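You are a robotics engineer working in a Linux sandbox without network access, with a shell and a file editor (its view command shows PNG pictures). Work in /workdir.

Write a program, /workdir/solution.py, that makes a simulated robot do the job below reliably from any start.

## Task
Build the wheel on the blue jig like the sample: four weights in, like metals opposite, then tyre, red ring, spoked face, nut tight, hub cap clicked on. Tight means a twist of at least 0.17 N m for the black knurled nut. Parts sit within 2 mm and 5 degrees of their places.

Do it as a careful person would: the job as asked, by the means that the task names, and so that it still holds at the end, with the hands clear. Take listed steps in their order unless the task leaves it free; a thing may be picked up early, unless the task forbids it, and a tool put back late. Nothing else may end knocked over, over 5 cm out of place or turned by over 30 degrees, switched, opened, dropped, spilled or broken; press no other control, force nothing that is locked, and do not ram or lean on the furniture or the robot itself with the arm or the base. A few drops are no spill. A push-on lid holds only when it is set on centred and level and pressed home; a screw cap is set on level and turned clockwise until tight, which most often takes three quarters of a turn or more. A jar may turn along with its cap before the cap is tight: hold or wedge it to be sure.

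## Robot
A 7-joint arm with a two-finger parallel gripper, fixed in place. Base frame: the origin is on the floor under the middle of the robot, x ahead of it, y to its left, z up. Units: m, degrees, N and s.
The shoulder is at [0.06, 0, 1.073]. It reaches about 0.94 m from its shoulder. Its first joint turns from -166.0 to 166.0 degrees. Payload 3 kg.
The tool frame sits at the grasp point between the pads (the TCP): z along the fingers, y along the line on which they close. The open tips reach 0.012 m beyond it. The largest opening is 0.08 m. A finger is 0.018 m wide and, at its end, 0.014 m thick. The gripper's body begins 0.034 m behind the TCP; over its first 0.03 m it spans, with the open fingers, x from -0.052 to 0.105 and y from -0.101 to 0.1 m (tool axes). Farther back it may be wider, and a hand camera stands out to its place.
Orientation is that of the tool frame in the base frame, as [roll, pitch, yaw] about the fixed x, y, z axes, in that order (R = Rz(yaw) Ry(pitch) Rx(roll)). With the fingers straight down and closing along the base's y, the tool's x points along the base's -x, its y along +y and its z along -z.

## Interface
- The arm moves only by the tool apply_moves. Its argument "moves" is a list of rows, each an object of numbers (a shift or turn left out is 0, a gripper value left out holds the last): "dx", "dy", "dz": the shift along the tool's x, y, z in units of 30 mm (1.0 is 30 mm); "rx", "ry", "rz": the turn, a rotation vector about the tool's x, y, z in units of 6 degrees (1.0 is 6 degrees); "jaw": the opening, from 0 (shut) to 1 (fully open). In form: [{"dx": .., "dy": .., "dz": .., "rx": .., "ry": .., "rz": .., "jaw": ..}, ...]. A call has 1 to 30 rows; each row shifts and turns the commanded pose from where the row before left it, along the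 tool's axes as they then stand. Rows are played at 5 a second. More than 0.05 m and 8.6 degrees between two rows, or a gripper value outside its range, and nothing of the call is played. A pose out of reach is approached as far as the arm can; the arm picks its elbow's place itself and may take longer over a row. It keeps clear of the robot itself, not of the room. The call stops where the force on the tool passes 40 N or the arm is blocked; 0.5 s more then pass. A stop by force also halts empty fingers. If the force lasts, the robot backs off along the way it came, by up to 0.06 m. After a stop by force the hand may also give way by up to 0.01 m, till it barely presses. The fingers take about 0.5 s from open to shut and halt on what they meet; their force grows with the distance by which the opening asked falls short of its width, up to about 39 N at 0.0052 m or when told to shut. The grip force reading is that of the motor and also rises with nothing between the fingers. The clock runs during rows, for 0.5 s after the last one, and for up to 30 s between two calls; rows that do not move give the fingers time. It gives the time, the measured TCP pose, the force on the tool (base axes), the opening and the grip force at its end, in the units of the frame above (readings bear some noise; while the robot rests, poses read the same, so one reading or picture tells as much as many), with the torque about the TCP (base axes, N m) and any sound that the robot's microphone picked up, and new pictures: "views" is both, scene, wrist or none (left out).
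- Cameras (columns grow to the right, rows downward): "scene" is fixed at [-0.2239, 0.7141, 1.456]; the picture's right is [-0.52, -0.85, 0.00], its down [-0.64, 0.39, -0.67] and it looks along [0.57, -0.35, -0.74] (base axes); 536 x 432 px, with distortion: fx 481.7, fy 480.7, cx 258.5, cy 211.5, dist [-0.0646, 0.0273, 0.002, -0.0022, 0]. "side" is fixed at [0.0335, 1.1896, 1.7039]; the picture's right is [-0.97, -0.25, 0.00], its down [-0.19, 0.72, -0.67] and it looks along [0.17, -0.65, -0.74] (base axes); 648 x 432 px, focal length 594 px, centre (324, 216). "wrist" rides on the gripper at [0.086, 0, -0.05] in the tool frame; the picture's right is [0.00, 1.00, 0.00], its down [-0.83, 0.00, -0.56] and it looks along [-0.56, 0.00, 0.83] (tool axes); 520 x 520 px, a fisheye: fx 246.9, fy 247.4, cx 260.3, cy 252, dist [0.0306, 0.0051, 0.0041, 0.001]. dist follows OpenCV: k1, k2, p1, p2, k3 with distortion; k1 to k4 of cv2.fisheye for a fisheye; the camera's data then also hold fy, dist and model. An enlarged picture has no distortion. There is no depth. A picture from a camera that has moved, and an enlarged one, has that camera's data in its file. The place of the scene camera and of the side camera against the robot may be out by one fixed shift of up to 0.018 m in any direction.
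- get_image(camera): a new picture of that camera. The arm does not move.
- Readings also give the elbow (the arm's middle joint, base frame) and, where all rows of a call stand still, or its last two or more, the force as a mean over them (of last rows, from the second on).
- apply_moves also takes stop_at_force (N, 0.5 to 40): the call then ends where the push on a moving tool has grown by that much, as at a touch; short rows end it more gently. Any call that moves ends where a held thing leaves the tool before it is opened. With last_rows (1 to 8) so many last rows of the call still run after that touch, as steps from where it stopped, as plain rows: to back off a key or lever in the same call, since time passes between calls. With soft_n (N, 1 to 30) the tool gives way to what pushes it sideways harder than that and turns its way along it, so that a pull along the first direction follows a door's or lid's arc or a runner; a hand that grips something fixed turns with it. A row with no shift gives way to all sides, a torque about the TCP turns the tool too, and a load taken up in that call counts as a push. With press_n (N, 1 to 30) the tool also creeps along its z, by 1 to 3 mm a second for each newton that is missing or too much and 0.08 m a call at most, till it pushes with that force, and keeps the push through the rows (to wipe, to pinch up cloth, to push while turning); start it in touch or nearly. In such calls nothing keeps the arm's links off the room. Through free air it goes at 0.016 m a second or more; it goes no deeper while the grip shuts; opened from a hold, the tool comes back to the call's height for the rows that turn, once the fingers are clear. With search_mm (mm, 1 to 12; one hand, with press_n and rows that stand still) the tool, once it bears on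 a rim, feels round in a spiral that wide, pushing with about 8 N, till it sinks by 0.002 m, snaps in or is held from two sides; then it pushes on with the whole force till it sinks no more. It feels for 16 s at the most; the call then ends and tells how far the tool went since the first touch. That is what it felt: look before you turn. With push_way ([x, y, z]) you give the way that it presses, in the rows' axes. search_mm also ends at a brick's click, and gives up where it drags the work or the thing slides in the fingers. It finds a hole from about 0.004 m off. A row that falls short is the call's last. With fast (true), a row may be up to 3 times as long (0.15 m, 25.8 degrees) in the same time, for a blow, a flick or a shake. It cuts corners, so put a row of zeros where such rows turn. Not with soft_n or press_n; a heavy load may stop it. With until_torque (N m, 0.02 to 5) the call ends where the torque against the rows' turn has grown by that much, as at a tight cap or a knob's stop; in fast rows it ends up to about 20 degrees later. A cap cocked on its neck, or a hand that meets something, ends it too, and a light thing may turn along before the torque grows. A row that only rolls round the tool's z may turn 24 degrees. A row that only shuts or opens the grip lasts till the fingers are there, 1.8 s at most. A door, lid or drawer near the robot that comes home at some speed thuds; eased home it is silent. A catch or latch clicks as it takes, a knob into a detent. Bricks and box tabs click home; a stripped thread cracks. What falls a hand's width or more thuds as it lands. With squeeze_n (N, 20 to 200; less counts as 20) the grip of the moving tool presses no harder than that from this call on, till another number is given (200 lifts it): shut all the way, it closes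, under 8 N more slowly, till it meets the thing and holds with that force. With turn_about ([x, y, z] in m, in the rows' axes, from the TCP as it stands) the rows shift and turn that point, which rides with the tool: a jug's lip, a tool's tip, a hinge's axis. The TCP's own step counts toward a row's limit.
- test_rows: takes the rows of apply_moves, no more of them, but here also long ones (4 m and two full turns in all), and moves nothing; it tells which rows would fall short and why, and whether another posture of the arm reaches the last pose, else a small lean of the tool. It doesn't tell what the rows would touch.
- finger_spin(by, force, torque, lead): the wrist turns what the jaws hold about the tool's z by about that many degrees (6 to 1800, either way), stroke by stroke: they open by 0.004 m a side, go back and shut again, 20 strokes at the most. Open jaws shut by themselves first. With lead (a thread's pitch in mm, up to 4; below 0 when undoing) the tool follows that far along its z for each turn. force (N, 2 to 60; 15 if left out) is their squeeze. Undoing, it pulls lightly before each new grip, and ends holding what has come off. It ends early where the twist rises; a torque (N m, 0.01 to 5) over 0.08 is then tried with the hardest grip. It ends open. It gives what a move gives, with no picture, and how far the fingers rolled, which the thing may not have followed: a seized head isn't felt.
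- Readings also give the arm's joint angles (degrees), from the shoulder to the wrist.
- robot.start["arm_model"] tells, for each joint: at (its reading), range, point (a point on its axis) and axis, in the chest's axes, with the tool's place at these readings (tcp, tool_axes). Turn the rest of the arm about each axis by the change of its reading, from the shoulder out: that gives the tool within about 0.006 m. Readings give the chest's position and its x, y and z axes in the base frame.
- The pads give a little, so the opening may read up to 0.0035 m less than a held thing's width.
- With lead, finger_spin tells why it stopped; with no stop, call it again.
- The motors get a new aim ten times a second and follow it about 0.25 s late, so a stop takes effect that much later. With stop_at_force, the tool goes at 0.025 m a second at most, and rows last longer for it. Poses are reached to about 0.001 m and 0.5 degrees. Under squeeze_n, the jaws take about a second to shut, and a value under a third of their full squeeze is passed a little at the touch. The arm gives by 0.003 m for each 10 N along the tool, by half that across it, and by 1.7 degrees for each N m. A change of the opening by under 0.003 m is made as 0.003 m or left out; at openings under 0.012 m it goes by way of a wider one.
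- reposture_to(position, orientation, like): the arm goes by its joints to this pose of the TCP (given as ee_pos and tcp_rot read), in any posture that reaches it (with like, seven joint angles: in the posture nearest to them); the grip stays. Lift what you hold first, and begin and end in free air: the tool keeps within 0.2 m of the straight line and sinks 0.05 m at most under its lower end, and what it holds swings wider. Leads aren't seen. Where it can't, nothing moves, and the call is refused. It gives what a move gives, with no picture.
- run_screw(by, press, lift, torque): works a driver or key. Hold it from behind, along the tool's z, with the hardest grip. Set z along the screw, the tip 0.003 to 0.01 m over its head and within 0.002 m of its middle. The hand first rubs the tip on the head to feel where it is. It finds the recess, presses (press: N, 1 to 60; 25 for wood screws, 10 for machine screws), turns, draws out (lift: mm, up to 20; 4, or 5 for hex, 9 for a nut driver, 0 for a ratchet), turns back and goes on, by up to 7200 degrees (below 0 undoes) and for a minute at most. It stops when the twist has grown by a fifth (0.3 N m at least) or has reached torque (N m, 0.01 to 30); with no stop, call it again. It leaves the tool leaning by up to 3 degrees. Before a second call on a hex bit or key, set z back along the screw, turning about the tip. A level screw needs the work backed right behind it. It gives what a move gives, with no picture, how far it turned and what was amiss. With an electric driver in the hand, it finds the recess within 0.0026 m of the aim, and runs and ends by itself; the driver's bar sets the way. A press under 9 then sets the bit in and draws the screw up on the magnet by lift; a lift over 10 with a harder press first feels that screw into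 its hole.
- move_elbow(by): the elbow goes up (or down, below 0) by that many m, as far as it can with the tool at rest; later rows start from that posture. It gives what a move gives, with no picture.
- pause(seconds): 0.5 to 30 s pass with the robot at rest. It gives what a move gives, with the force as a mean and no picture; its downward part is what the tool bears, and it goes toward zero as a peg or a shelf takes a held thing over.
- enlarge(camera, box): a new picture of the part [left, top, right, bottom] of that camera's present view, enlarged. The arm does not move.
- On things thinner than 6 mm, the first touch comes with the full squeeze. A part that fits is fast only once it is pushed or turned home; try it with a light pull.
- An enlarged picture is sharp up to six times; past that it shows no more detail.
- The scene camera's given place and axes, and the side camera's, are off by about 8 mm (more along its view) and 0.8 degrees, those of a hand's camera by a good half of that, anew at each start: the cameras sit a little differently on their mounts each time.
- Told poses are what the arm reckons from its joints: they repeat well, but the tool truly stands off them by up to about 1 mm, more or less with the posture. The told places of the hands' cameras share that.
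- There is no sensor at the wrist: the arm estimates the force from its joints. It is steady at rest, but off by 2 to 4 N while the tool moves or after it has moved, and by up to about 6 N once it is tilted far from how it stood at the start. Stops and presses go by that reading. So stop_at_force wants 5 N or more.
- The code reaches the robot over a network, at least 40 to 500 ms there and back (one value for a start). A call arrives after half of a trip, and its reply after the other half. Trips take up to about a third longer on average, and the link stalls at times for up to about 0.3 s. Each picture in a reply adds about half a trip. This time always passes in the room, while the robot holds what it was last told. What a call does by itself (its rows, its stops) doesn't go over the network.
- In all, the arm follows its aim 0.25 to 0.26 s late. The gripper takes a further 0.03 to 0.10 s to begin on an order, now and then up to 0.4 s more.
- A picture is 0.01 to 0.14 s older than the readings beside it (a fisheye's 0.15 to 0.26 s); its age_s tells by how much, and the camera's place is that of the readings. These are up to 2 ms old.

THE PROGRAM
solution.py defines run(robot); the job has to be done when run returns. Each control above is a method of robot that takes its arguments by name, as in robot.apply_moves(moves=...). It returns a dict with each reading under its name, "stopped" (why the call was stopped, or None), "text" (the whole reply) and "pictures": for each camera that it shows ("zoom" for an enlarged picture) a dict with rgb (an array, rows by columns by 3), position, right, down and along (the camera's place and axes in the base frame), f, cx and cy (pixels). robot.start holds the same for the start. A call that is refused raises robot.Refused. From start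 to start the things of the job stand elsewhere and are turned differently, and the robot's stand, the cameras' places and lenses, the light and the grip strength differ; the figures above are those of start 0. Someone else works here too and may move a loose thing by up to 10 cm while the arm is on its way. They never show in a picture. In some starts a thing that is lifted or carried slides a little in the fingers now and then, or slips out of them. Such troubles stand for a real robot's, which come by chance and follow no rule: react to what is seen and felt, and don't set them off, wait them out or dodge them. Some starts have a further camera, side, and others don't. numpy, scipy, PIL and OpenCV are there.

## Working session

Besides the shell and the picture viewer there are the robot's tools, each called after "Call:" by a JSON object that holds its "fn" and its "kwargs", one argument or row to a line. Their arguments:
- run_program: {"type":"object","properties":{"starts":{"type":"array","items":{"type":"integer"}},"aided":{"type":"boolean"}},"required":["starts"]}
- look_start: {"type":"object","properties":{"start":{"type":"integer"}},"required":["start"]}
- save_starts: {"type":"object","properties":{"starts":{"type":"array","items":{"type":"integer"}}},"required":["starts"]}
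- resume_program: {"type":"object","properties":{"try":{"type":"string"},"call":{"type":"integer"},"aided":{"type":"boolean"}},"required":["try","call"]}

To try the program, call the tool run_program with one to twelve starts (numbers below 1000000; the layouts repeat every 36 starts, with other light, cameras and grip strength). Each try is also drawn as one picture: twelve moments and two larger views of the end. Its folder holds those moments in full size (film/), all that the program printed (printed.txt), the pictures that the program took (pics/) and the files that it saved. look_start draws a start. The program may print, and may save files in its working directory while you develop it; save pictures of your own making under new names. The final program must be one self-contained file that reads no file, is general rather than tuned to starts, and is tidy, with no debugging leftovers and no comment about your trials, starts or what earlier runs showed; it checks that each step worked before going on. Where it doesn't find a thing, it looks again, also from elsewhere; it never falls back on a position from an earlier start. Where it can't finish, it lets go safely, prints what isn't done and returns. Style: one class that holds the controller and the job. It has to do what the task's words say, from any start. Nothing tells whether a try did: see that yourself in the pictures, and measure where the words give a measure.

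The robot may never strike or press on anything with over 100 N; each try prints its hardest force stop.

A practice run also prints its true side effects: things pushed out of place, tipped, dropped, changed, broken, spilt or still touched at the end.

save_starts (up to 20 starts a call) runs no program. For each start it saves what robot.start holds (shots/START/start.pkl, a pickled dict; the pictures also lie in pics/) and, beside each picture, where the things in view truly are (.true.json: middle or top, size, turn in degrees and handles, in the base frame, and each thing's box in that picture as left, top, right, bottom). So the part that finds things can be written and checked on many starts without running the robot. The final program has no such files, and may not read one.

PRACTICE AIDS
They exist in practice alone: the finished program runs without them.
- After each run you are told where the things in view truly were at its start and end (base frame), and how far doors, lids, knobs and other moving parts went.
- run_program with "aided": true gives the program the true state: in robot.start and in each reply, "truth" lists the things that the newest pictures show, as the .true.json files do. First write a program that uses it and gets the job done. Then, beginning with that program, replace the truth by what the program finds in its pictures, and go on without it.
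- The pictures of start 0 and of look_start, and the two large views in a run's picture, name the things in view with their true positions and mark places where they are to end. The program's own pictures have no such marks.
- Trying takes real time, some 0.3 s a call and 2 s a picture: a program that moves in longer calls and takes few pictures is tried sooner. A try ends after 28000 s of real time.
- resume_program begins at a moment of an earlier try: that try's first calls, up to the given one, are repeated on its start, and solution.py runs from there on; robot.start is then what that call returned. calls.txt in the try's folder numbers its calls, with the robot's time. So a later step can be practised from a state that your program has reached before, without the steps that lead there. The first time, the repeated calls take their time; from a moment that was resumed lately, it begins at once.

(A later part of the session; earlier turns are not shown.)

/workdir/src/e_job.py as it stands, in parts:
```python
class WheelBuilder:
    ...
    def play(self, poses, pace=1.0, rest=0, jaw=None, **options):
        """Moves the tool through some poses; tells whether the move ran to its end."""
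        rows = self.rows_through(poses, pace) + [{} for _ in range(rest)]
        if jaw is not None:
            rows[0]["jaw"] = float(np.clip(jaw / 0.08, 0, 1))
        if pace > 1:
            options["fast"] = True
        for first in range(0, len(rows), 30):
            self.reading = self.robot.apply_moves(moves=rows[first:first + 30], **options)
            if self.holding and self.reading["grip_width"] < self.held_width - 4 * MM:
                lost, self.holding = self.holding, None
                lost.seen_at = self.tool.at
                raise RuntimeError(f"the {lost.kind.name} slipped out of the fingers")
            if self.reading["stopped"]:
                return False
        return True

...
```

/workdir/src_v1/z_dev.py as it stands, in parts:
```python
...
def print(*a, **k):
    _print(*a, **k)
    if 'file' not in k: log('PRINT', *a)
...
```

Call:
{"fn": "run_program", "kwargs": {
  "starts": [5015,5017,5018,5020,5023,5024,5026,5027,5032,5033,5036,5039]
}}

```text
start 5015: the program ran to its end; ended at 670 s after 391 calls; force stops 0; side effects: none; picture: runs/077_start5015/film.png
truly, at the start (base frame, m): brass wheel weight middle [0.101, 0.727, 0.763], turned -67.0 degrees; brass wheel weight middle [0.217, 0.572, 0.763], turned 22.0 degrees; steel wheel weight middle [0.229, 0.71, 0.763], turned -7.0 degrees; steel wheel weight middle [0.283, 0.707, 0.763], turned -133.0 degrees; knobbly crawler tyre middle [0.295, 0.618, 0.768], turned 4.0 degrees; red bead ring middle [0.152, 0.556, 0.754], turned -27.0 degrees; spoked wheel face middle [0.18, 0.681, 0.754], turned 1.0 degrees; black knurled nut middle [0.091, 0.647, 0.757], turned 152.0 degrees; yellow hub cap middle [0.543, 0.632, 0.755], turned 54.0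 degrees
truly, at the end (base frame, m): brass wheel weight middle [0.379, 0.72, 0.794], turned -83.0 degrees; brass wheel weight middle [0.41, 0.72, 0.794], turned 134.0 degrees; steel wheel weight middle [0.395, 0.704, 0.794], turned -99.0 degrees; steel wheel weight middle [0.395, 0.736, 0.794], turned -56.0 degrees; knobbly crawler tyre middle [0.394, 0.72, 0.794], turned -5.0 degrees; red bead ring middle [0.394, 0.72, 0.812], turned 10.0 degrees; spoked wheel face middle [0.394, 0.72, 0.816], turned -1.0 degrees; black knurled nut middle [0.395, 0.72, 0.827], turned 10.0 degrees; yellow hub cap middle [0.395, 0.72, 0.836], turned 142.0 degrees; grey rim barrel middle [0.395, 0.72, 0.799], turned 0.0 degrees; wooden weight block middle [0.257, 0.758, 0.756], turned 0.0 degrees; sample sign middle [0.56, 0.675, 0.763], turned 0.0 degrees; finished sample wheel middle [0.56, 0.77, 0.788], turned 0.0 degrees; steel parts dish middle [0.28, 0.885, 0.771], turned 0.0 degrees; parts scale tare button middle [0.555, 0.884, 0.769], slid to -0.0 (shut 0.0, open 0.002); parts scale middle [0.5, 0.97, 0.759], turned 0.0 degrees
truly, parts that move: brake knob turns from -120 (shut) to 120 (open) degrees: -0 at the start, -0 to -0 on the way, -0 at the end; throttle rate knob turns from -120 (shut) to 120 (open) degrees: -0 at the start, -0 to -0 on the way, -0 at the end; steering rate knob turns from -120 (shut) to 120 (open) degrees: -0 at the start, -0 to -0 on the way, -0 at the end; parts scale tare button slides from 0 (shut) to 2 (open) mm: -0 at the start, -0 to -0 on the way, -0 at the end
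Trying again: the brass weight slipped out of the fingers
Trying again: the fingers didn't close on the brass weight
The wheel is built.

start 5017: the program ran to its end; ended at 501 s after 313 calls; force stops 0; side effects: none; picture: runs/077_start5017/film.png
truly, at the start (base frame, m): brass wheel weight middle [0.107, 0.75, 0.763], turned 153.0 degrees; brass wheel weight middle [0.015, 0.625, 0.763], turned 6.0 degrees; steel wheel weight middle [0.056, 0.649, 0.763], turned 100.0 degrees; steel wheel weight middle [-0.004, 0.662, 0.763], turned -63.0 degrees; knobbly crawler tyre middle [0.163, 0.626, 0.768], turned 59.0 degrees; red bead ring middle [0.029, 0.789, 0.754], turned 179.0 degrees; spoked wheel face middle [0.149, 0.785, 0.754], turned -40.0 degrees; black knurled nut middle [0.106, 0.543, 0.757], turned -135.0 degrees; yellow hub cap middle [0.396, 0.563, 0.755], turned -32.0 degrees; sample sign middle [0.378, 0.435, 0.763], turned -45.0 degrees; finished sample wheel middle [0.445, 0.502, 0.788], turned -45.0 degrees; grey rim barrel middle [0.293, 0.583, 0.799], turned -45.0 degrees; parts scale tare button middle [0.522, 0.586, 0.769], slid to -0.0 (shut 0.0, open 0.002)
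truly, at the end (base frame, m): brass wheel weight middle [0.305, 0.572, 0.794], turned 85.0 degrees; brass wheel weight middle [0.282, 0.596, 0.794], turned -72.0 degrees; steel wheel weight middle [0.305, 0.595, 0.794], turned 117.0 degrees; steel wheel weight middle [0.282, 0.572, 0.794], turned -53.0 degrees; knobbly crawler tyre middle [0.294, 0.584, 0.794], turned 44.0 degrees; red bead ring middle [0.293, 0.583, 0.812], turned 157.0 degrees; spoked wheel face middle [0.293, 0.583, 0.816], turned -42.0 degrees; black knurled nut middle [0.293, 0.584, 0.827], turned 125.0 degrees; yellow hub cap middle [0.293, 0.584, 0.836], turned -156.0 degrees; grey rim barrel middle [0.293, 0.584, 0.799], turned -46.0 degrees; sample sign middle [0.378, 0.435, 0.763], turned -45.0 degrees; finished sample wheel middle [0.445, 0.502, 0.788], turned -45.0 degrees; wooden weight block middle [0.222, 0.708, 0.756], turned -45.0 degrees; parts scale tare button middle [0.522, 0.586, 0.769], slid to -0.0 (shut 0.0, open 0.002); steel parts dish middle [0.328, 0.781, 0.771], turned -45.0 degrees; parts scale middle [0.544, 0.686, 0.759], turned -45.0 degrees
truly, parts that move: parts scale tare button slides from 0 (shut) to 2 (open) mm: -0 at the start, -0 to -0 on the way, -0 at the end; bath start key slides from 0 (shut) to 2 (open) mm: -0 at the start, -0 to -0 on the way, -0 at the end; bath timer dial turns from -60 (shut) to 60 (open) degrees: -0 at the start, -0 to -0 on the way, -0 at the end
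The wheel is built.

start 5018: the program ran to its end; ended at 669 s after 342 calls; force stops 0; side effects: none; picture: runs/077_start5018/film.png
truly, at the start (base frame, m): brass wheel weight middle [0.171, 0.74, 0.763], turned 86.0 degrees; brass wheel weight middle [0.241, 0.749, 0.763], turned 42.0 degrees; steel wheel weight middle [0.404, 0.56, 0.763], turned 63.0 degrees; steel wheel weight middle [0.36, 0.56, 0.763], turned 119.0 degrees; knobbly crawler tyre middle [0.367, 0.635, 0.768], turned 0.0 degrees; red bead ring middle [0.257, 0.632, 0.754], turned -13.0 degrees; spoked wheel face middle [0.155, 0.656, 0.754], turned 102.0 degrees; black knurled nut middle [0.204, 0.59, 0.757], turned -142.0 degrees; yellow hub cap middle [0.35, 0.712, 0.755], turned -58.0 degrees; grey rim barrel middle [0.495, 0.72, 0.799], turned 0.0 degrees; wooden weight block middle [0.357, 0.758, 0.756], turned 0.0 degrees
truly, at the end (base frame, m): brass wheel weight middle [0.478, 0.72, 0.794], turned 66.0 degrees; brass wheel weight middle [0.511, 0.72, 0.794], turned 46.0 degrees; steel wheel weight middle [0.495, 0.736, 0.794], turned -23.0 degrees; steel wheel weight middle [0.495, 0.704, 0.794], turned 81.0 degrees; knobbly crawler tyre middle [0.495, 0.72, 0.794], turned 5.0 degrees; red bead ring middle [0.494, 0.719, 0.812], turned 12.0 degrees; spoked wheel face middle [0.494, 0.72, 0.816], turned 109.0 degrees; black knurled nut middle [0.495, 0.72, 0.827], turned 149.0 degrees; yellow hub cap middle [0.495, 0.72, 0.836], turned -30.0 degrees; grey rim barrel middle [0.495, 0.72, 0.799], turned 0.0 degrees; wooden weight block middle [0.357, 0.758, 0.756], turned 0.0 degrees; sample sign middle [0.66, 0.675, 0.763], turned 0.0 degrees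; finished sample wheel middle [0.66, 0.77, 0.788], turned 0.0 degrees; steel parts dish middle [0.38, 0.885, 0.771], turned 0.0 degrees; parts scale tare button middle [0.655, 0.884, 0.769], slid to -0.0 (shut 0.0, open 0.002); parts scale middle [0.6, 0.97, 0.759], turned 0.0 degrees
truly, parts that move: brake knob turns from -120 (shut) to 120 (open) degrees: -0 at the start, -0 to -0 on the way, -0 at the end; throttle rate knob turns from -120 (shut) to 120 (open) degrees: -0 at the start, -0 to -0 on the way, -0 at the end; steering rate knob turns from -120 (shut) to 120 (open) degrees: -0 at the start, -0 to -0 on the way, -0 at the end; throttle trim knob turns from -120 (shut) to 120 (open) degrees: -0 at the start, -0 to -0 on the way, -0 at the end; steering trim knob turns from -120 (shut) to 120 (open) degrees: -0 at the start, -0 to -0 on the way, -0 at the end; parts scale tare button slides from 0 (shut) to 2 (open) mm: -0 at the start, -0 to -0 on the way, -0 at the end
The wheel is built.

start 5020: the program ran to its end; ended at 428 s after 305 calls; force stops 0; side effects: none; picture: runs/077_start5020/film.png
truly, at the start (base frame, m): brass wheel weight middle [0.26, 0.714, 0.763], turned -132.0 degrees; brass wheel weight middle [-0.001, 0.61, 0.763], turned -31.0 degrees; steel wheel weight middle [0.229, 0.728, 0.763], turned 68.0 degrees; steel wheel weight middle [0.239, 0.772, 0.767], turned 5.0 degrees; knobbly crawler tyre middle [0.218, 0.641, 0.768], turned 0.0 degrees; red bead ring middle [0.098, 0.608, 0.754], turned -133.0 degrees; spoked wheel face middle [0.118, 0.698, 0.754], turned 163.0 degrees; black knurled nut middle [0.367, 0.624, 0.757], turned 101.0 degrees; yellow hub cap middle [0.216, 0.556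, 0.755], turned -175.0 degrees
truly, at the end (base frame, m): brass wheel weight middle [0.362, 0.72, 0.794], turned -161.0 degrees; brass wheel weight middle [0.33, 0.72, 0.794], turned -67.0 degrees; steel wheel weight middle [0.345, 0.736, 0.794], turned -58.0 degrees; steel wheel weight middle [0.346, 0.704, 0.794], turned -18.0 degrees; knobbly crawler tyre middle [0.345, 0.72, 0.794], turned -9.0 degrees; red bead ring middle [0.346, 0.72, 0.812], turned -149.0 degrees; spoked wheel face middle [0.346, 0.72, 0.816], turned 145.0 degrees; black knurled nut middle [0.345, 0.72, 0.827], turned -3.0 degrees; yellow hub cap middle [0.345, 0.72, 0.836], turned -179.0 degrees; grey rim barrel middle [0.345, 0.72, 0.799], turned 0.0 degrees; wooden weight block middle [0.188, 0.767, 0.756], turned 5.0 degrees; sample sign middle [0.51, 0.675, 0.763], turned 0.0 degrees; finished sample wheel middle [0.51, 0.77, 0.788], turned 0.0 degrees; steel parts dish middle [0.23, 0.885, 0.771], turned 0.0 degrees; parts scale tare button middle [0.505, 0.884, 0.769], slid to -0.0 (shut 0.0, open 0.002); parts scale middle [0.45, 0.97, 0.759], turned 0.0 degrees
truly, parts that move: brake knob turns from -120 (shut) to 120 (open) degrees: -0 at the start, -0 to -0 on the way, -0 at the end; throttle rate knob turns from -120 (shut) to 120 (open) degrees: -0 at the start, -0 to -0 on the way, -0 at the end; parts scale tare button slides from 0 (shut) to 2 (open) mm: -0 at the start, -0 to -0 on the way, -0 at the end
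The wheel is built.

start 5023: the program ran to its end; ended at 584 s after 380 calls; force stops 0; side effects: none; picture: runs/077_start5023/film.png
truly, at the start (base frame, m): brass wheel weight middle [0.239, 0.709, 0.763], turned -12.0 degrees; brass wheel weight middle [0.115, 0.63, 0.763], turned -136.0 degrees; steel wheel weight middle [0.334, 0.495, 0.763], turned 60.0 degrees; steel wheel weight middle [0.184, 0.588, 0.763], turned -141.0 degrees; knobbly crawler tyre middle [0.384, 0.616, 0.768], turned -3.0 degrees; red bead ring middle [0.267, 0.544, 0.754], turned 118.0 degrees; spoked wheel face middle [0.273, 0.632, 0.754], turned 172.0 degrees; black knurled nut middle [0.516, 0.557, 0.757], turned -154.0 degrees; yellow hub cap middle [0.655, 0.551, 0.755], turned -65.0 degrees; wooden weight block middle [0.357, 0.708, 0.756], turned 0.0 degrees; grey rim barrel middle [0.495, 0.67, 0.799], turned 0.0 degrees
truly, at the end (base frame, m): brass wheel weight middle [0.511, 0.67, 0.794], turned -25.0 degrees; brass wheel weight middle [0.479, 0.67, 0.794], turned -155.0 degrees; steel wheel weight middle [0.495, 0.686, 0.794], turned 2.0 degrees; steel wheel weight middle [0.496, 0.654, 0.794], turned 111.0 degrees; knobbly crawler tyre middle [0.495, 0.67, 0.794], turned -6.0 degrees; red bead ring middle [0.496, 0.67, 0.812], turned 167.0 degrees; spoked wheel face middle [0.495, 0.67, 0.816], turned 172.0 degrees; black knurled nut middle [0.495, 0.67, 0.827], turned -160.0 degrees; yellow hub cap middle [0.495, 0.67, 0.836], turned -76.0 degrees; grey rim barrel middle [0.495, 0.67, 0.799], turned 1.0 degrees; wooden weight block middle [0.357, 0.708, 0.756], turned 0.0 degrees; sample sign middle [0.66, 0.625, 0.763], turned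 0.0 degrees; finished sample wheel middle [0.66, 0.72, 0.788], turned 0.0 degrees; steel parts dish middle [0.38, 0.835, 0.771], turned 0.0 degrees; parts scale tare button middle [0.655, 0.834, 0.769], slid to -0.0 (shut 0.0, open 0.002); parts scale middle [0.6, 0.92, 0.759], turned 0.0 degrees
truly, parts that move: brake knob turns from -120 (shut) to 120 (open) degrees: -0 at the start, -0 to -0 on the way, -0 at the end; throttle rate knob turns from -120 (shut) to 120 (open) degrees: -0 at the start, -0 to -0 on the way, -0 at the end; steering rate knob turns from -120 (shut) to 120 (open) degrees: -0 at the start, -0 to -0 on the way, -0 at the end; parts scale tare button slides from 0 (shut) to 2 (open) mm: -0 at the start, -0 to -0 on the way, -0 at the end
Trying again: the hand met something beside the tyre
Trying again: the tyre slipped out of the fingers
Trying again: the tyre slipped out of the fingers
Trying again: the spoked face slipped out of the fingers
The wheel is built.

start 5024: the program ran to its end; ended at 608 s after 317 calls; force stops 0; side effects: none; picture: runs/077_start5024/film.png
truly, at the start (base frame, m): brass wheel weight middle [0.444, 0.61, 0.763], turned 69.0 degrees; brass wheel weight middle [0.343, 0.448, 0.763], turned 77.0 degrees; steel wheel weight middle [0.404, 0.439, 0.763], turned -25.0 degrees; steel wheel weight middle [0.325, 0.593, 0.763], turned -25.0 degrees; knobbly crawler tyre middle [0.41, 0.523, 0.768], turned -4.0 degrees; red bead ring middle [0.252, 0.564, 0.754], turned -1.0 degrees; spoked wheel face middle [0.267, 0.636, 0.754], turned -7.0 degrees; black knurled nut middle [0.297, 0.466, 0.757], turned -62.0 degrees; yellow hub cap middle [0.632, 0.564, 0.755], turned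 122.0 degrees; grey rim barrel middle [0.545, 0.62, 0.799], turned 0.0 degrees; wooden weight block middle [0.407, 0.658, 0.756], turned 0.0 degrees
truly, at the end (base frame, m): brass wheel weight middle [0.561, 0.62, 0.794], turned 71.0 degrees; brass wheel weight middle [0.529, 0.62, 0.794], turned 85.0 degrees; steel wheel weight middle [0.545, 0.636, 0.794], turned -104.0 degrees; steel wheel weight middle [0.545, 0.604, 0.794], turned -116.0 degrees; knobbly crawler tyre middle [0.545, 0.62, 0.794], turned -9.0 degrees; red bead ring middle [0.544, 0.62, 0.812], turned -28.0 degrees; spoked wheel face middle [0.545, 0.62, 0.816], turned -30.0 degrees; black knurled nut middle [0.545, 0.62, 0.827], turned -139.0 degrees; yellow hub cap middle [0.545, 0.62, 0.836], turned -10.0 degrees; grey rim barrel middle [0.545, 0.62, 0.799], turned 0.0 degrees; wooden weight block middle [0.407, 0.658, 0.756], turned 0.0 degrees; sample sign middle [0.71, 0.575, 0.763], turned 0.0 degrees; finished sample wheel middle [0.71, 0.67, 0.788], turned 0.0 degrees; steel parts dish middle [0.43, 0.785, 0.771], turned 0.0 degrees; parts scale tare button middle [0.705, 0.784, 0.769], slid to -0.0 (shut 0.0, open 0.002); fresh cell middle [0.248, 0.75, 0.759], turned 0.0 degrees
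truly, parts that move: brake knob turns from -120 (shut) to 120 (open) degrees: -0 at the start, -0 to -0 on the way, -0 at the end; steering rate knob turns from -120 (shut) to 120 (open) degrees: -0 at the start, -0 to -0 on the way, -0 at the end; top amber parts case right latch turns from 0 (shut) to 90 (open) degrees: -0 at the start, -0 to -0 on the way, -0 at the end; middle amber parts case right latch turns from 0 (shut) to 90 (open) degrees: -0 at the start, -0 to -0 on the way, -0 at the end; parts scale tare button slides from 0 (shut) to 2 (open) mm: -0 at the start, -0 to -0 on the way, -0 at the end
The wheel is built.

start 5026: the program ran to its end; ended at 483 s after 307 calls; force stops 0; side effects: none; picture: runs/077_start5026/film.png
truly, at the start (base frame, m): brass wheel weight middle [0.225, 0.712, 0.763], turned 81.0 degrees; brass wheel weight middle [0.138, 0.668, 0.763], turned -169.0 degrees; steel wheel weight middle [0.15, 0.59, 0.763], turned 118.0 degrees; steel wheel weight middle [0.078, 0.629, 0.763], turned 110.0 degrees; knobbly crawler tyre middle [0.243, 0.6, 0.768], turned 11.0 degrees; red bead ring middle [0.098, 0.744, 0.754], turned 112.0 degrees; spoked wheel face middle [0.008, 0.695, 0.754], turned -94.0 degrees; black knurled nut middle [0.453, 0.584, 0.757], turned 42.0 degrees; yellow hub cap middle [0.375, 0.595, 0.755], turned 13.0 degrees
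truly, at the end (base frame, m): brass wheel weight middle [0.411, 0.72, 0.794], turned 62.0 degrees; brass wheel weight middle [0.378, 0.72, 0.794], turned 167.0 degrees; steel wheel weight middle [0.395, 0.736, 0.794], turned 180.0 degrees; steel wheel weight middle [0.394, 0.704, 0.794], turned -10.0 degrees; knobbly crawler tyre middle [0.395, 0.72, 0.794], turned 2.0 degrees; red bead ring middle [0.394, 0.72, 0.812], turned 28.0 degrees; spoked wheel face middle [0.394, 0.72, 0.816], turned 162.0 degrees; black knurled nut middle [0.395, 0.72, 0.827], turned -36.0 degrees; yellow hub cap middle [0.395, 0.72, 0.836], turned -62.0 degrees; grey rim barrel middle [0.395, 0.72, 0.799], turned 0.0 degrees; wooden weight block middle [0.257, 0.758, 0.756], turned 0.0 degrees; sample sign middle [0.56, 0.675, 0.763], turned 0.0 degrees; finished sample wheel middle [0.56, 0.77, 0.788], turned 0.0 degrees; steel parts dish middle [0.28, 0.885, 0.771], turned 0.0 degrees; parts scale tare button middle [0.555, 0.884, 0.769], slid to -0.0 (shut 0.0, open 0.002); parts scale middle [0.5, 0.97, 0.759], turned 0.0 degrees
truly, parts that move: brake knob turns from -120 (shut) to 120 (open) degrees: -0 at the start, -0 to -0 on the way, -0 at the end; throttle rate knob turns from -120 (shut) to 120 (open) degrees: -0 at the start, -0 to -0 on the way, -0 at the end; parts scale tare button slides from 0 (shut) to 2 (open) mm: -0 at the start, -0 to -0 on the way, -0 at the end
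The wheel is built.

start 5027: the program ran to its end; ended at 687 s after 389 calls; force stops 0; side effects: none; picture: runs/077_start5027/film.png
truly, at the start (base frame, m): brass wheel weight middle [0.128, 0.605, 0.763], turned 108.0 degrees; brass wheel weight middle [0.298, 0.664, 0.763], turned -63.0 degrees; steel wheel weight middle [0.332, 0.512, 0.763], turned 73.0 degrees; steel wheel weight middle [0.299, 0.49, 0.763], turned 143.0 degrees; knobbly crawler tyre middle [0.317, 0.585, 0.768], turned 0.0 degrees; red bead ring middle [0.161, 0.493, 0.754], turned 180.0 degrees; spoked wheel face middle [0.214, 0.586, 0.754], turned 0.0 degrees; black knurled nut middle [0.454, 0.583, 0.757], turned 172.0 degrees; yellow hub cap middle [0.421, 0.507, 0.755], turned 154.0 degrees
truly, at the end (base frame, m): brass wheel weight middle [0.43, 0.67, 0.794], turned 68.0 degrees; brass wheel weight middle [0.461, 0.67, 0.794], turned -113.0 degrees; steel wheel weight middle [0.446, 0.686, 0.794], turned 40.0 degrees; steel wheel weight middle [0.445, 0.654, 0.794], turned 50.0 degrees; knobbly crawler tyre middle [0.446, 0.67, 0.794], turned -8.0 degrees; red bead ring middle [0.446, 0.67, 0.812], turned 168.0 degrees; spoked wheel face middle [0.446, 0.67, 0.816], turned -13.0 degrees; black knurled nut middle [0.445, 0.67, 0.827], turned 30.0 degrees; yellow hub cap middle [0.445, 0.67, 0.836], turned -46.0 degrees; grey rim barrel middle [0.445, 0.67, 0.799], turned 0.0 degrees; wooden weight block middle [0.307, 0.708, 0.756], turned 0.0 degrees; sample sign middle [0.61, 0.625, 0.763], turned 0.0 degrees; finished sample wheel middle [0.61, 0.72, 0.788], turned 0.0 degrees; steel parts dish middle [0.33, 0.835, 0.771], turned 0.0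 degrees; parts scale tare button middle [0.605, 0.834, 0.769], slid to -0.0 (shut 0.0, open 0.002); parts scale middle [0.55, 0.92, 0.759], turned 0.0 degrees
truly, parts that move: brake knob turns from -120 (shut) to 120 (open) degrees: -0 at the start, -0 to -0 on the way, -0 at the end; parts scale tare button slides from 0 (shut) to 2 (open) mm: -0 at the start, -0 to -0 on the way, -0 at the end
Trying again: the hub cap slipped out of the fingers
Trying again: the arm didn't get where it was sent
Trying again: the arm didn't get where it was sent
The wheel is built.

start 5032: the program ran to its end; ended at 538 s after 375 calls; force stops 0; side effects: none; picture: runs/077_start5032/film.png
truly, at the start (base frame, m): brass wheel weight middle [0.13, 0.713, 0.763], turned -47.0 degrees; brass wheel weight middle [0.192, 0.651, 0.763], turned 74.0 degrees; steel wheel weight middle [0.183, 0.703, 0.763], turned 163.0 degrees; steel wheel weight middle [0.3, 0.708, 0.763], turned 17.0 degrees; knobbly crawler tyre middle [0.267, 0.635, 0.768], turned 0.0 degrees; red bead ring middle [0.083, 0.646, 0.754], turned -74.0 degrees; spoked wheel face middle [0.046, 0.737, 0.754], turned -101.0 degrees; black knurled nut middle [0.154, 0.609, 0.757], turned 106.0 degrees; yellow hub cap middle [0.245, 0.709, 0.755], turned -117.0 degrees
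truly, at the end (base frame, m): brass wheel weight middle [0.378, 0.72, 0.794], turned -71.0 degrees; brass wheel weight middle [0.411, 0.72, 0.794], turned 23.0 degrees; steel wheel weight middle [0.394, 0.704, 0.794], turned 54.0 degrees; steel wheel weight middle [0.395, 0.736, 0.794], turned 92.0 degrees; knobbly crawler tyre middle [0.394, 0.72, 0.794], turned -51.0 degrees; red bead ring middle [0.394, 0.72, 0.812], turned -106.0 degrees; spoked wheel face middle [0.394, 0.72, 0.816], turned -154.0 degrees; black knurled nut middle [0.395, 0.72, 0.827], turned -54.0 degrees; yellow hub cap middle [0.395, 0.72, 0.836], turned -128.0 degrees; grey rim barrel middle [0.395, 0.72, 0.799], turned 0.0 degrees; wooden weight block middle [0.257, 0.758, 0.756], turned 0.0 degrees; sample sign middle [0.56, 0.675, 0.763], turned 0.0 degrees; finished sample wheel middle [0.56, 0.77, 0.788], turned 0.0 degrees; steel parts dish middle [0.28, 0.885, 0.771], turned 0.0 degrees; parts scale tare button middle [0.555, 0.884, 0.769], slid to -0.0 (shut 0.0, open 0.002); parts scale middle [0.5, 0.97, 0.759], turned 0.0 degrees
truly, parts that move: brake knob turns from -120 (shut) to 120 (open) degrees: -0 at the start, -0 to -0 on the way, -0 at the end; throttle rate knob turns from -120 (shut) to 120 (open) degrees: -0 at the start, -0 to -0 on the way, -0 at the end; steering rate knob turns from -120 (shut) to 120 (open) degrees: -0 at the start, -0 to -0 on the way, -0 at the end; throttle trim knob turns from -120 (shut) to 120 (open) degrees: -0 at the start, -0 to -0 on the way, -0 at the end; steering trim knob turns from -120 (shut) to 120 (open) degrees: -0 at the start, -0 to -0 on the way, -0 at the end; parts scale tare button slides from 0 (shut) to 2 (open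) mm: -0 at the start, -0 to -0 on the way, -0 at the end; card flap turns from -15 (shut) to 120 (open) degrees: -0 at the start, -0 to -0 on the way, -0 at the end; steering wheel turns from 0 (shut) to 35 (open) degrees: -0 at the start, -0 to -0 on the way, -0 at the end
Trying again: the brass weight slipped out of the fingers
Trying again: the tyre slipped out of the fingers
The wheel is built.

start 5033: the program ran to its end; ended at 494 s after 317 calls; force stops 0; side effects: none; picture: runs/077_start5033/film.png
truly, at the start (base frame, m): brass wheel weight middle [0.565, 0.26, 0.763], turned -171.0 degrees; brass wheel weight middle [0.618, 0.32, 0.763], turned 58.0 degrees; steel wheel weight middle [0.557, 0.125, 0.763], turned -132.0 degrees; steel wheel weight middle [0.642, 0.265, 0.763], turned 95.0 degrees; knobbly crawler tyre middle [0.608, 0.051, 0.768], turned -14.0 degrees; red bead ring middle [0.606, 0.214, 0.754], turned -56.0 degrees; spoked wheel face middle [0.498, 0.291, 0.754], turned 179.0 degrees; black knurled nut middle [0.686, 0.175, 0.757], turned 34.0 degrees; yellow hub cap middle [0.538, 0.177, 0.755], turned 28.0 degrees; brake knob middle [0.454, 0.629, 0.909], turned to -0.0 degrees (shut -120.0, open 120.0); fresh cell middle [0.63, 0.43, 0.759], turned -45.0 degrees; fresh cell middle [0.644, 0.417, 0.759], turned -45.0 degrees; fresh cell middle [0.657, 0.403, 0.759], turned -45.0 degrees; cell tray middle [0.651, 0.41, 0.759], turned -45.0 degrees; fresh cell middle [0.671, 0.39, 0.759], turned -45.0 degrees; steering rate knob middle [0.449, 0.651, 0.919], turned to -0.0 degrees (shut -120.0, open 120.0)
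truly, at the end (base frame, m): brass wheel weight middle [0.8, 0.077, 0.794], turned -179.0 degrees; brass wheel weight middle [0.778, 0.1, 0.794], turned 71.0 degrees; steel wheel weight middle [0.8, 0.099, 0.794], turned 148.0 degrees; steel wheel weight middle [0.777, 0.077, 0.794], turned 0.0 degrees; knobbly crawler tyre middle [0.789, 0.088, 0.794], turned -16.0 degrees; red bead ring middle [0.789, 0.088, 0.812], turned -76.0 degrees; spoked wheel face middle [0.789, 0.088, 0.816], turned 147.0 degrees; black knurled nut middle [0.789, 0.088, 0.827], turned -13.0 degrees; yellow hub cap middle [0.789, 0.088, 0.836], turned 14.0 degrees; grey rim barrel middle [0.789, 0.088, 0.799], turned -45.0 degrees; wooden weight block middle [0.718, 0.213, 0.756], turned -45.0 degrees; sample sign middle [0.873, -0.06, 0.763], turned -45.0 degrees; finished sample wheel middle [0.94, 0.007, 0.788], turned -45.0 degrees; steel parts dish middle [0.824, 0.286, 0.771], turned -45.0 degrees; parts scale tare button middle [1.018, 0.091, 0.769], slid to -0.0 (shut 0.0, open 0.002); fresh cell middle [0.671, 0.39, 0.759], turned -45.0 degrees
truly, parts that move: brake knob turns from -120 (shut) to 120 (open) degrees: -0 at the start, -0 to -0 on the way, -0 at the end; steering rate knob turns from -120 (shut) to 120 (open) degrees: -0 at the start, -0 to -0 on the way, -0 at the end; throttle rate knob turns from -120 (shut) to 120 (open) degrees: -0 at the start, -0 to -0 on the way, -0 at the end; top amber parts case right latch turns from 0 (shut) to 90 (open) degrees: -0 at the start, -0 to -0 on the way, -0 at the end; middle amber parts case right latch turns from 0 (shut) to 90 (open) degrees: -0 at the start, -0 to -0 on the way, -0 at the end; parts scale tare button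 slides from 0 (shut) to 2 (open) mm: -0 at the start, -0 to -0 on the way, -0 at the end
The wheel is built.

start 5036: the program ran to its end; ended at 499 s after 331 calls; force stops 0; side effects: none; picture: runs/077_start5036/film.png
truly, at the start (base frame, m): brass wheel weight middle [0.372, 0.589, 0.763], turned 57.0 degrees; brass wheel weight middle [0.141, 0.507, 0.763], turned 133.0 degrees; steel wheel weight middle [0.219, 0.494, 0.763], turned 161.0 degrees; steel wheel weight middle [0.3, 0.548, 0.763], turned 111.0 degrees; knobbly crawler tyre middle [0.388, 0.473, 0.768], turned -8.0 degrees; red bead ring middle [0.195, 0.564, 0.754], turned -90.0 degrees; spoked wheel face middle [0.189, 0.645, 0.754], turned -167.0 degrees; black knurled nut middle [0.532, 0.455, 0.757], turned 148.0 degrees; yellow hub cap middle [0.278, 0.504, 0.755], turned -75.0 degrees; brake knob middle [-0.124, 0.766, 0.909], turned to -0.0 degrees (shut -120.0, open 120.0); steering rate knob middle [-0.143, 0.778, 0.919], turned to -0.0 degrees (shut -120.0, open 120.0); steering trim knob middle [-0.162, 0.789, 0.929], turned to -0.0 degrees (shut -120.0, open 120.0); throttle rate knob middle [-0.133, 0.794, 0.919], turned to -0.0 degrees (shut -120.0, open 120.0); throttle trim knob middle [-0.153, 0.806, 0.929], turned to -0.0 degrees (shut -120.0, open 120.0); transmitter power switch middle [-0.214, 0.806, 0.899], slid to 0.0 (shut 0.0, open 0.005); transmitter middle [-0.17, 0.805, 0.846], turned -31.0 degrees
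truly, at the end (base frame, m): brass wheel weight middle [0.511, 0.62, 0.794], turned 54.0 degrees; brass wheel weight middle [0.479, 0.62, 0.794], turned 111.0 degrees; steel wheel weight middle [0.496, 0.604, 0.794], turned -7.0 degrees; steel wheel weight middle [0.495, 0.636, 0.794], turned 13.0 degrees; knobbly crawler tyre middle [0.496, 0.62, 0.794], turned -6.0 degrees; red bead ring middle [0.496, 0.62, 0.812], turned -113.0 degrees; spoked wheel face middle [0.496, 0.62, 0.816], turned 156.0 degrees; black knurled nut middle [0.495, 0.62, 0.827], turned 84.0 degrees; yellow hub cap middle [0.495, 0.62, 0.836], turned -87.0 degrees; grey rim barrel middle [0.495, 0.62, 0.799], turned 0.0 degrees; wooden weight block middle [0.357, 0.658, 0.756], turned 0.0 degrees; sample sign middle [0.66, 0.575, 0.763], turned 0.0 degrees; finished sample wheel middle [0.66, 0.67, 0.788], turned 0.0 degrees; steel parts dish middle [0.38, 0.785, 0.771], turned 0.0 degrees; parts scale tare button middle [0.655, 0.784, 0.769], slid to -0.0 (shut 0.0, open 0.002); fresh cell middle [0.198, 0.75, 0.759], turned 0.0 degrees
truly, parts that move: brake knob turns from -120 (shut) to 120 (open) degrees: -0 at the start, -0 to -0 on the way, -0 at the end; steering rate knob turns from -120 (shut) to 120 (open) degrees: -0 at the start, -0 to -0 on the way, -0 at the end; steering trim knob turns from -120 (shut) to 120 (open) degrees: -0 at the start, -0 to -0 on the way, -0 at the end; throttle rate knob turns from -120 (shut) to 120 (open) degrees: -0 at the start, -0 to -0 on the way, -0 at the end; throttle trim knob turns from -120 (shut) to 120 (open) degrees: -0 at the start, -0 to -0 on the way, -0 at the end; transmitter power switch slides from 0 (shut) to 5 (open) mm: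 0 at the start, 0 to 0 on the way, 0 at the end; top amber parts case right latch turns from 0 (shut) to 90 (open) degrees: -0 at the start, -0 to -0 on the way, -0 at the end; middle amber parts case right latch turns from 0 (shut) to 90 (open) degrees: -0 at the start, -0 to -0 on the way, -0 at the end
Trying again: the steel weight slipped out of the fingers
The wheel is built.

start 5039: the program ran to its end; ended at 449 s after 314 calls; force stops 0; side effects: none; picture: runs/077_start5039/film.png
truly, at the start (base frame, m): brass wheel weight middle [0.603, 0.371, 0.763], turned -11.0 degrees; brass wheel weight middle [0.575, 0.274, 0.763], turned -47.0 degrees; steel wheel weight middle [0.62, 0.249, 0.763], turned 116.0 degrees; steel wheel weight middle [0.516, 0.318, 0.763], turned 82.0 degrees; knobbly crawler tyre middle [0.57, 0.164, 0.768], turned -32.0 degrees; red bead ring middle [0.4, 0.307, 0.754], turned 86.0 degrees; spoked wheel face middle [0.507, 0.41, 0.754], turned -134.0 degrees; black knurled nut middle [0.612, 0.079, 0.757], turned 67.0 degrees; yellow hub cap middle [0.505, 0.232, 0.755], turned 32.0 degrees; brake knob middle [0.383, 0.7, 0.909], turned to -0.0 degrees (shut -120.0, open 120.0); steering rate knob middle [0.378, 0.722, 0.919], turned to -0.0 degrees (shut -120.0, open 120.0); throttle rate knob middle [0.396, 0.726, 0.919], turned to -0.0 degrees (shut -120.0, open 120.0); steering trim knob middle [0.372, 0.744, 0.929], turned to -0.0 degrees (shut -120.0, open 120.0); throttle trim knob middle [0.391, 0.748, 0.929], turned to -0.0 degrees (shut -120.0, open 120.0); transmitter middle [0.379, 0.76, 0.846], turned -76.0 degrees; throttle trigger middle [0.371, 0.787, 0.871], turned to 0.0 degrees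 (shut 0.0, open 22.0)
truly, at the end (base frame, m): brass wheel weight middle [0.706, 0.171, 0.794], turned -19.0 degrees; brass wheel weight middle [0.729, 0.149, 0.794], turned -56.0 degrees; steel wheel weight middle [0.728, 0.171, 0.794], turned 18.0 degrees; steel wheel weight middle [0.706, 0.148, 0.794], turned -27.0 degrees; knobbly crawler tyre middle [0.718, 0.16, 0.794], turned -41.0 degrees; red bead ring middle [0.718, 0.16, 0.812], turned 57.0 degrees; spoked wheel face middle [0.717, 0.16, 0.816], turned -168.0 degrees; black knurled nut middle [0.718, 0.16, 0.827], turned -31.0 degrees; yellow hub cap middle [0.718, 0.16, 0.836], turned 19.0 degrees; grey rim barrel middle [0.718, 0.16, 0.799], turned -45.0 degrees; wooden weight block middle [0.647, 0.284, 0.756], turned -45.0 degrees; sample sign middle [0.803, 0.011, 0.763], turned -45.0 degrees; finished sample wheel middle [0.87, 0.078, 0.788], turned -45.0 degrees; steel parts dish middle [0.753, 0.357, 0.771], turned -45.0 degrees; parts scale tare button middle [0.947, 0.162, 0.769], slid to -0.0 (shut 0.0, open 0.002); parts scale middle [0.969, 0.262, 0.759], turned -45.0 degrees
truly, parts that move: brake knob turns from -120 (shut) to 120 (open) degrees: -0 at the start, -0 to -0 on the way, -0 at the end; steering rate knob turns from -120 (shut) to 120 (open) degrees: -0 at the start, -0 to -0 on the way, -0 at the end; throttle rate knob turns from -120 (shut) to 120 (open) degrees: -0 at the start, -0 to -0 on the way, -0 at the end; steering trim knob turns from -120 (shut) to 120 (open) degrees: -0 at the start, -0 to -0 on the way, -0 at the end; throttle trim knob turns from -120 (shut) to 120 (open) degrees: -0 at the start, -0 to -0 on the way, -0 at the end; throttle trigger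 turns from 0 (shut) to 22 (open) degrees: 0 at the start, 0 to 0 on the way, 0 at the end; steering wheel turns from 0 (shut) to 35 (open) degrees: -0 at the start, -0 to -0 on the way, -0 at the end; top amber parts case right latch turns from 0 (shut) to 90 (open) degrees: -0 at the start, -0 to -0 on the way, -0 at the end
The wheel is built.
```

View /workdir/runs/077_start5027/film.png

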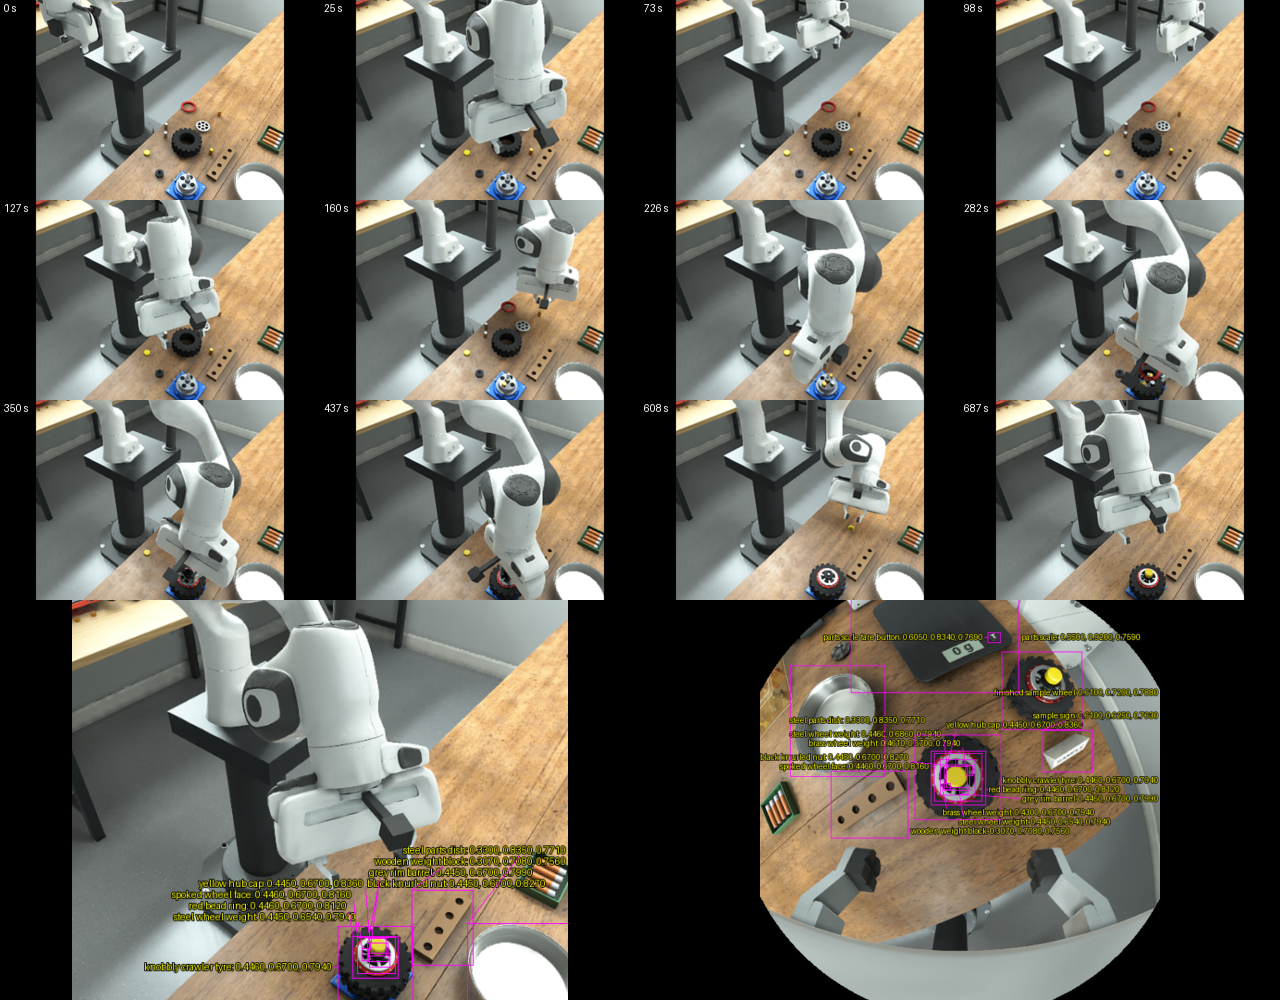

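```bash
cd /workdir; awk '$1>305' runs/077_start5027/calls.txt | sed 's/apply_moves/m/; s/ s / /; s/enlarge/Z/' | tr '\n' ';'
```

```text
306 511.4 Z;307 512.6 m;308 515.0 m;309 515.6 Z;310 528.5 m;311 529.9 m;312 533.6 m;313 534.9 m;314 536.2 m;315 540.5 m;316 540.9 Z;317 543.8 m;318 545.0 m;319 546.1 m;320 547.4 move_elbow;321 550.0 m;322 551.9 m;323 553.9 m;324 554.2 Z;325 556.1 m;326 556.5 Z;327 559.2 m;328 559.8 Z;329 562.9 m;330 563.5 Z;331 577.7 m;332 578.8 m;333 579.9 m;334 581.7 move_elbow;335 582.7 m;336 583.8 m;337 584.9 m;338 588.3 reposture_to;339 591.6 m;340 594.2 m;341 595.5 m;342 596.7 m;343 601.8 m;344 602.1 Z;345 605.7 m;346 607.3 m;347 608.3 m;348 609.9 move_elbow;349 612.4 m;350 614.3 m;351 616.2 m;352 616.6 Z;353 619.4 m;354 619.9 Z;355 622.9 m;356 623.5 Z;357 636.7 m;358 639.3 m;359 640.6 m;360 642.3 move_elbow;361 643.5 m;362 647.0 m;363 647.3 Z;364 650.9 m;365 652.5 m;366 653.5 m;367 655.2 move_elbow;368 657.3 m;369 657.6 Z;370 660.5 m;371 661.8 m;372 662.9 m;373 665.2 m;374 665.5 Z;375 666.4 Z;376 668.7 m;377 669.8 m;378 670.8 m;379 671.2 Z;380 673.1 m;381 675.5 m;382 676.6 m;383 678.4 m;384 678.9 Z;385 682.6 m;386 683.1 Z;387 685.6 m;388 686.8 m;
```

```bash
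cd /workdir && awk '$1>275 && $1<=306' runs/077_start5027/calls.txt | sed 's/apply_moves/m/; s/ s / /; s/enlarge/Z/' | tr '\n' ';'; cat > solution.py <<'E'
def run(robot):
    print(robot.start["text"])
E
```

```text
276 461.4 m;277 462.8 m;278 464.1 m;279 465.1 m;280 467.8 m;281 468.3 Z;282 471.8 m;283 472.3 Z;284 474.7 m;285 477.0 m;286 477.4 Z;287 480.3 m;288 481.5 m;289 482.6 m;290 484.4 m;291 485.7 m;292 486.8 m;293 488.4 m;294 491.2 reposture_to;295 493.4 m;296 493.9 Z;297 497.6 m;298 498.2 Z;299 501.5 m;300 503.4 m;301 505.3 m;302 505.6 Z;303 507.6 m;304 507.9 Z;305 510.8 m;306 511.4 Z;
```

Call:
{"fn": "resume_program", "kwargs": {
  "try": "077_start5027",
  "call": 335,
  "aided": true
}}

```text
start 5027: the program ran to its end; ended at 583 s after 0 calls; force stops 0; side effects: none; picture: runs/078_start5027/film.png
truly, at the start (base frame, m): brass wheel weight middle [0.128, 0.605, 0.763], turned 108.0 degrees; brass wheel weight middle [0.298, 0.664, 0.763], turned -63.0 degrees; steel wheel weight middle [0.332, 0.512, 0.763], turned 73.0 degrees; steel wheel weight middle [0.299, 0.49, 0.763], turned 143.0 degrees; knobbly crawler tyre middle [0.317, 0.585, 0.768], turned 0.0 degrees; red bead ring middle [0.161, 0.493, 0.754], turned 180.0 degrees; spoked wheel face middle [0.214, 0.586, 0.754], turned 0.0 degrees; black knurled nut middle [0.454, 0.583, 0.757], turned 172.0 degrees; yellow hub cap middle [0.421, 0.507, 0.755], turned 154.0 degrees
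truly, at the end (base frame, m): brass wheel weight middle [0.43, 0.67, 0.794], turned 68.0 degrees; brass wheel weight middle [0.461, 0.67, 0.794], turned -113.0 degrees; steel wheel weight middle [0.446, 0.686, 0.794], turned 40.0 degrees; steel wheel weight middle [0.445, 0.654, 0.794], turned 50.0 degrees; knobbly crawler tyre middle [0.446, 0.67, 0.794], turned -8.0 degrees; red bead ring middle [0.446, 0.67, 0.812], turned 168.0 degrees; spoked wheel face middle [0.446, 0.67, 0.816], turned -13.0 degrees; black knurled nut middle [0.445, 0.67, 0.827], turned 29.0 degrees; yellow hub cap middle [0.253, 0.57, 0.755], turned 100.0 degrees; wooden weight block middle [0.307, 0.708, 0.756], turned 0.0 degrees; grey rim barrel middle [0.445, 0.67, 0.799], turned 0.0 degrees; fresh cell middle [0.148, 0.8, 0.759], turned 0.0 degrees; fresh cell middle [0.129, 0.8, 0.759], turned 0.0 degrees; cell tray middle [0.12, 0.8, 0.759], turned 0.0 degrees; fresh cell middle [0.11, 0.8, 0.759], turned 0.0 degrees; fresh cell middle [0.091, 0.8, 0.759], turned 0.0 degrees
truly, parts that move: parts scale tare button slides from 0 (shut) to 2 (open) mm: -0 at the start, -0 to -0 on the way, -0 at the end
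clock: 582.4
ee_pos: [0.245, 0.5526, 0.8279]
tcp_rot: [-178.2, -45.8, 25.8]
ft_force: [0.0, 1.2, 0.3]
torque: [0.05, -0.11, 0.12]
grip_width: 0.0287
grip_force: 0.1
joint angles: [103.3, 44.7, -12.5, 114.4, 92.0, -32.8, -209.1]
elbow: [0.0131, 0.276, 1.2409]
out of reach, approached as far as the arm can: row 1 (row 1: joint 6, 7 at its end (1 is at the shoulder); short by 0.006 m and 15.0 degrees)
joints allow a turn about the tool's z of: [360.0, 0.0]
chest position: [0.0001, 0.0001, 1.0729]
chest axes: [[1.0, 0.0, 0.0], [0.0, 1.0, 0.0], [0.0, 0.0, 1.0]]
```

```bash
cd /workdir && cp final_v2.py solution.py
```

```text
(no output)
```

```bash
cd /workdir && cmp solution.py final_v2.py && cmp solution.py runs/077_start5027/solution.py && echo identical; cat runs/076_*/printed.txt runs/077_*/printed.txt | sort | uniq -c | sort -rn
```

```text
identical
     24 The wheel is built.
      3 Trying again: the tyre slipped out of the fingers
      2 Trying again: the steel weight slipped out of the fingers
      2 Trying again: the brass weight slipped out of the fingers
      2 Trying again: the arm didn't get where it was sent
      1 Trying again: the spoked face slipped out of the fingers
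      1 Trying again: the hub cap slipped out of the fingers
      1 Trying again: the hub cap is no longer where it was
      1 Trying again: the hand met something beside the tyre
      1 Trying again: the hand met something beside the nut
      1 Trying again: the fingers didn't close on the red ring
      1 Trying again: the fingers didn't close on the brass weight
```

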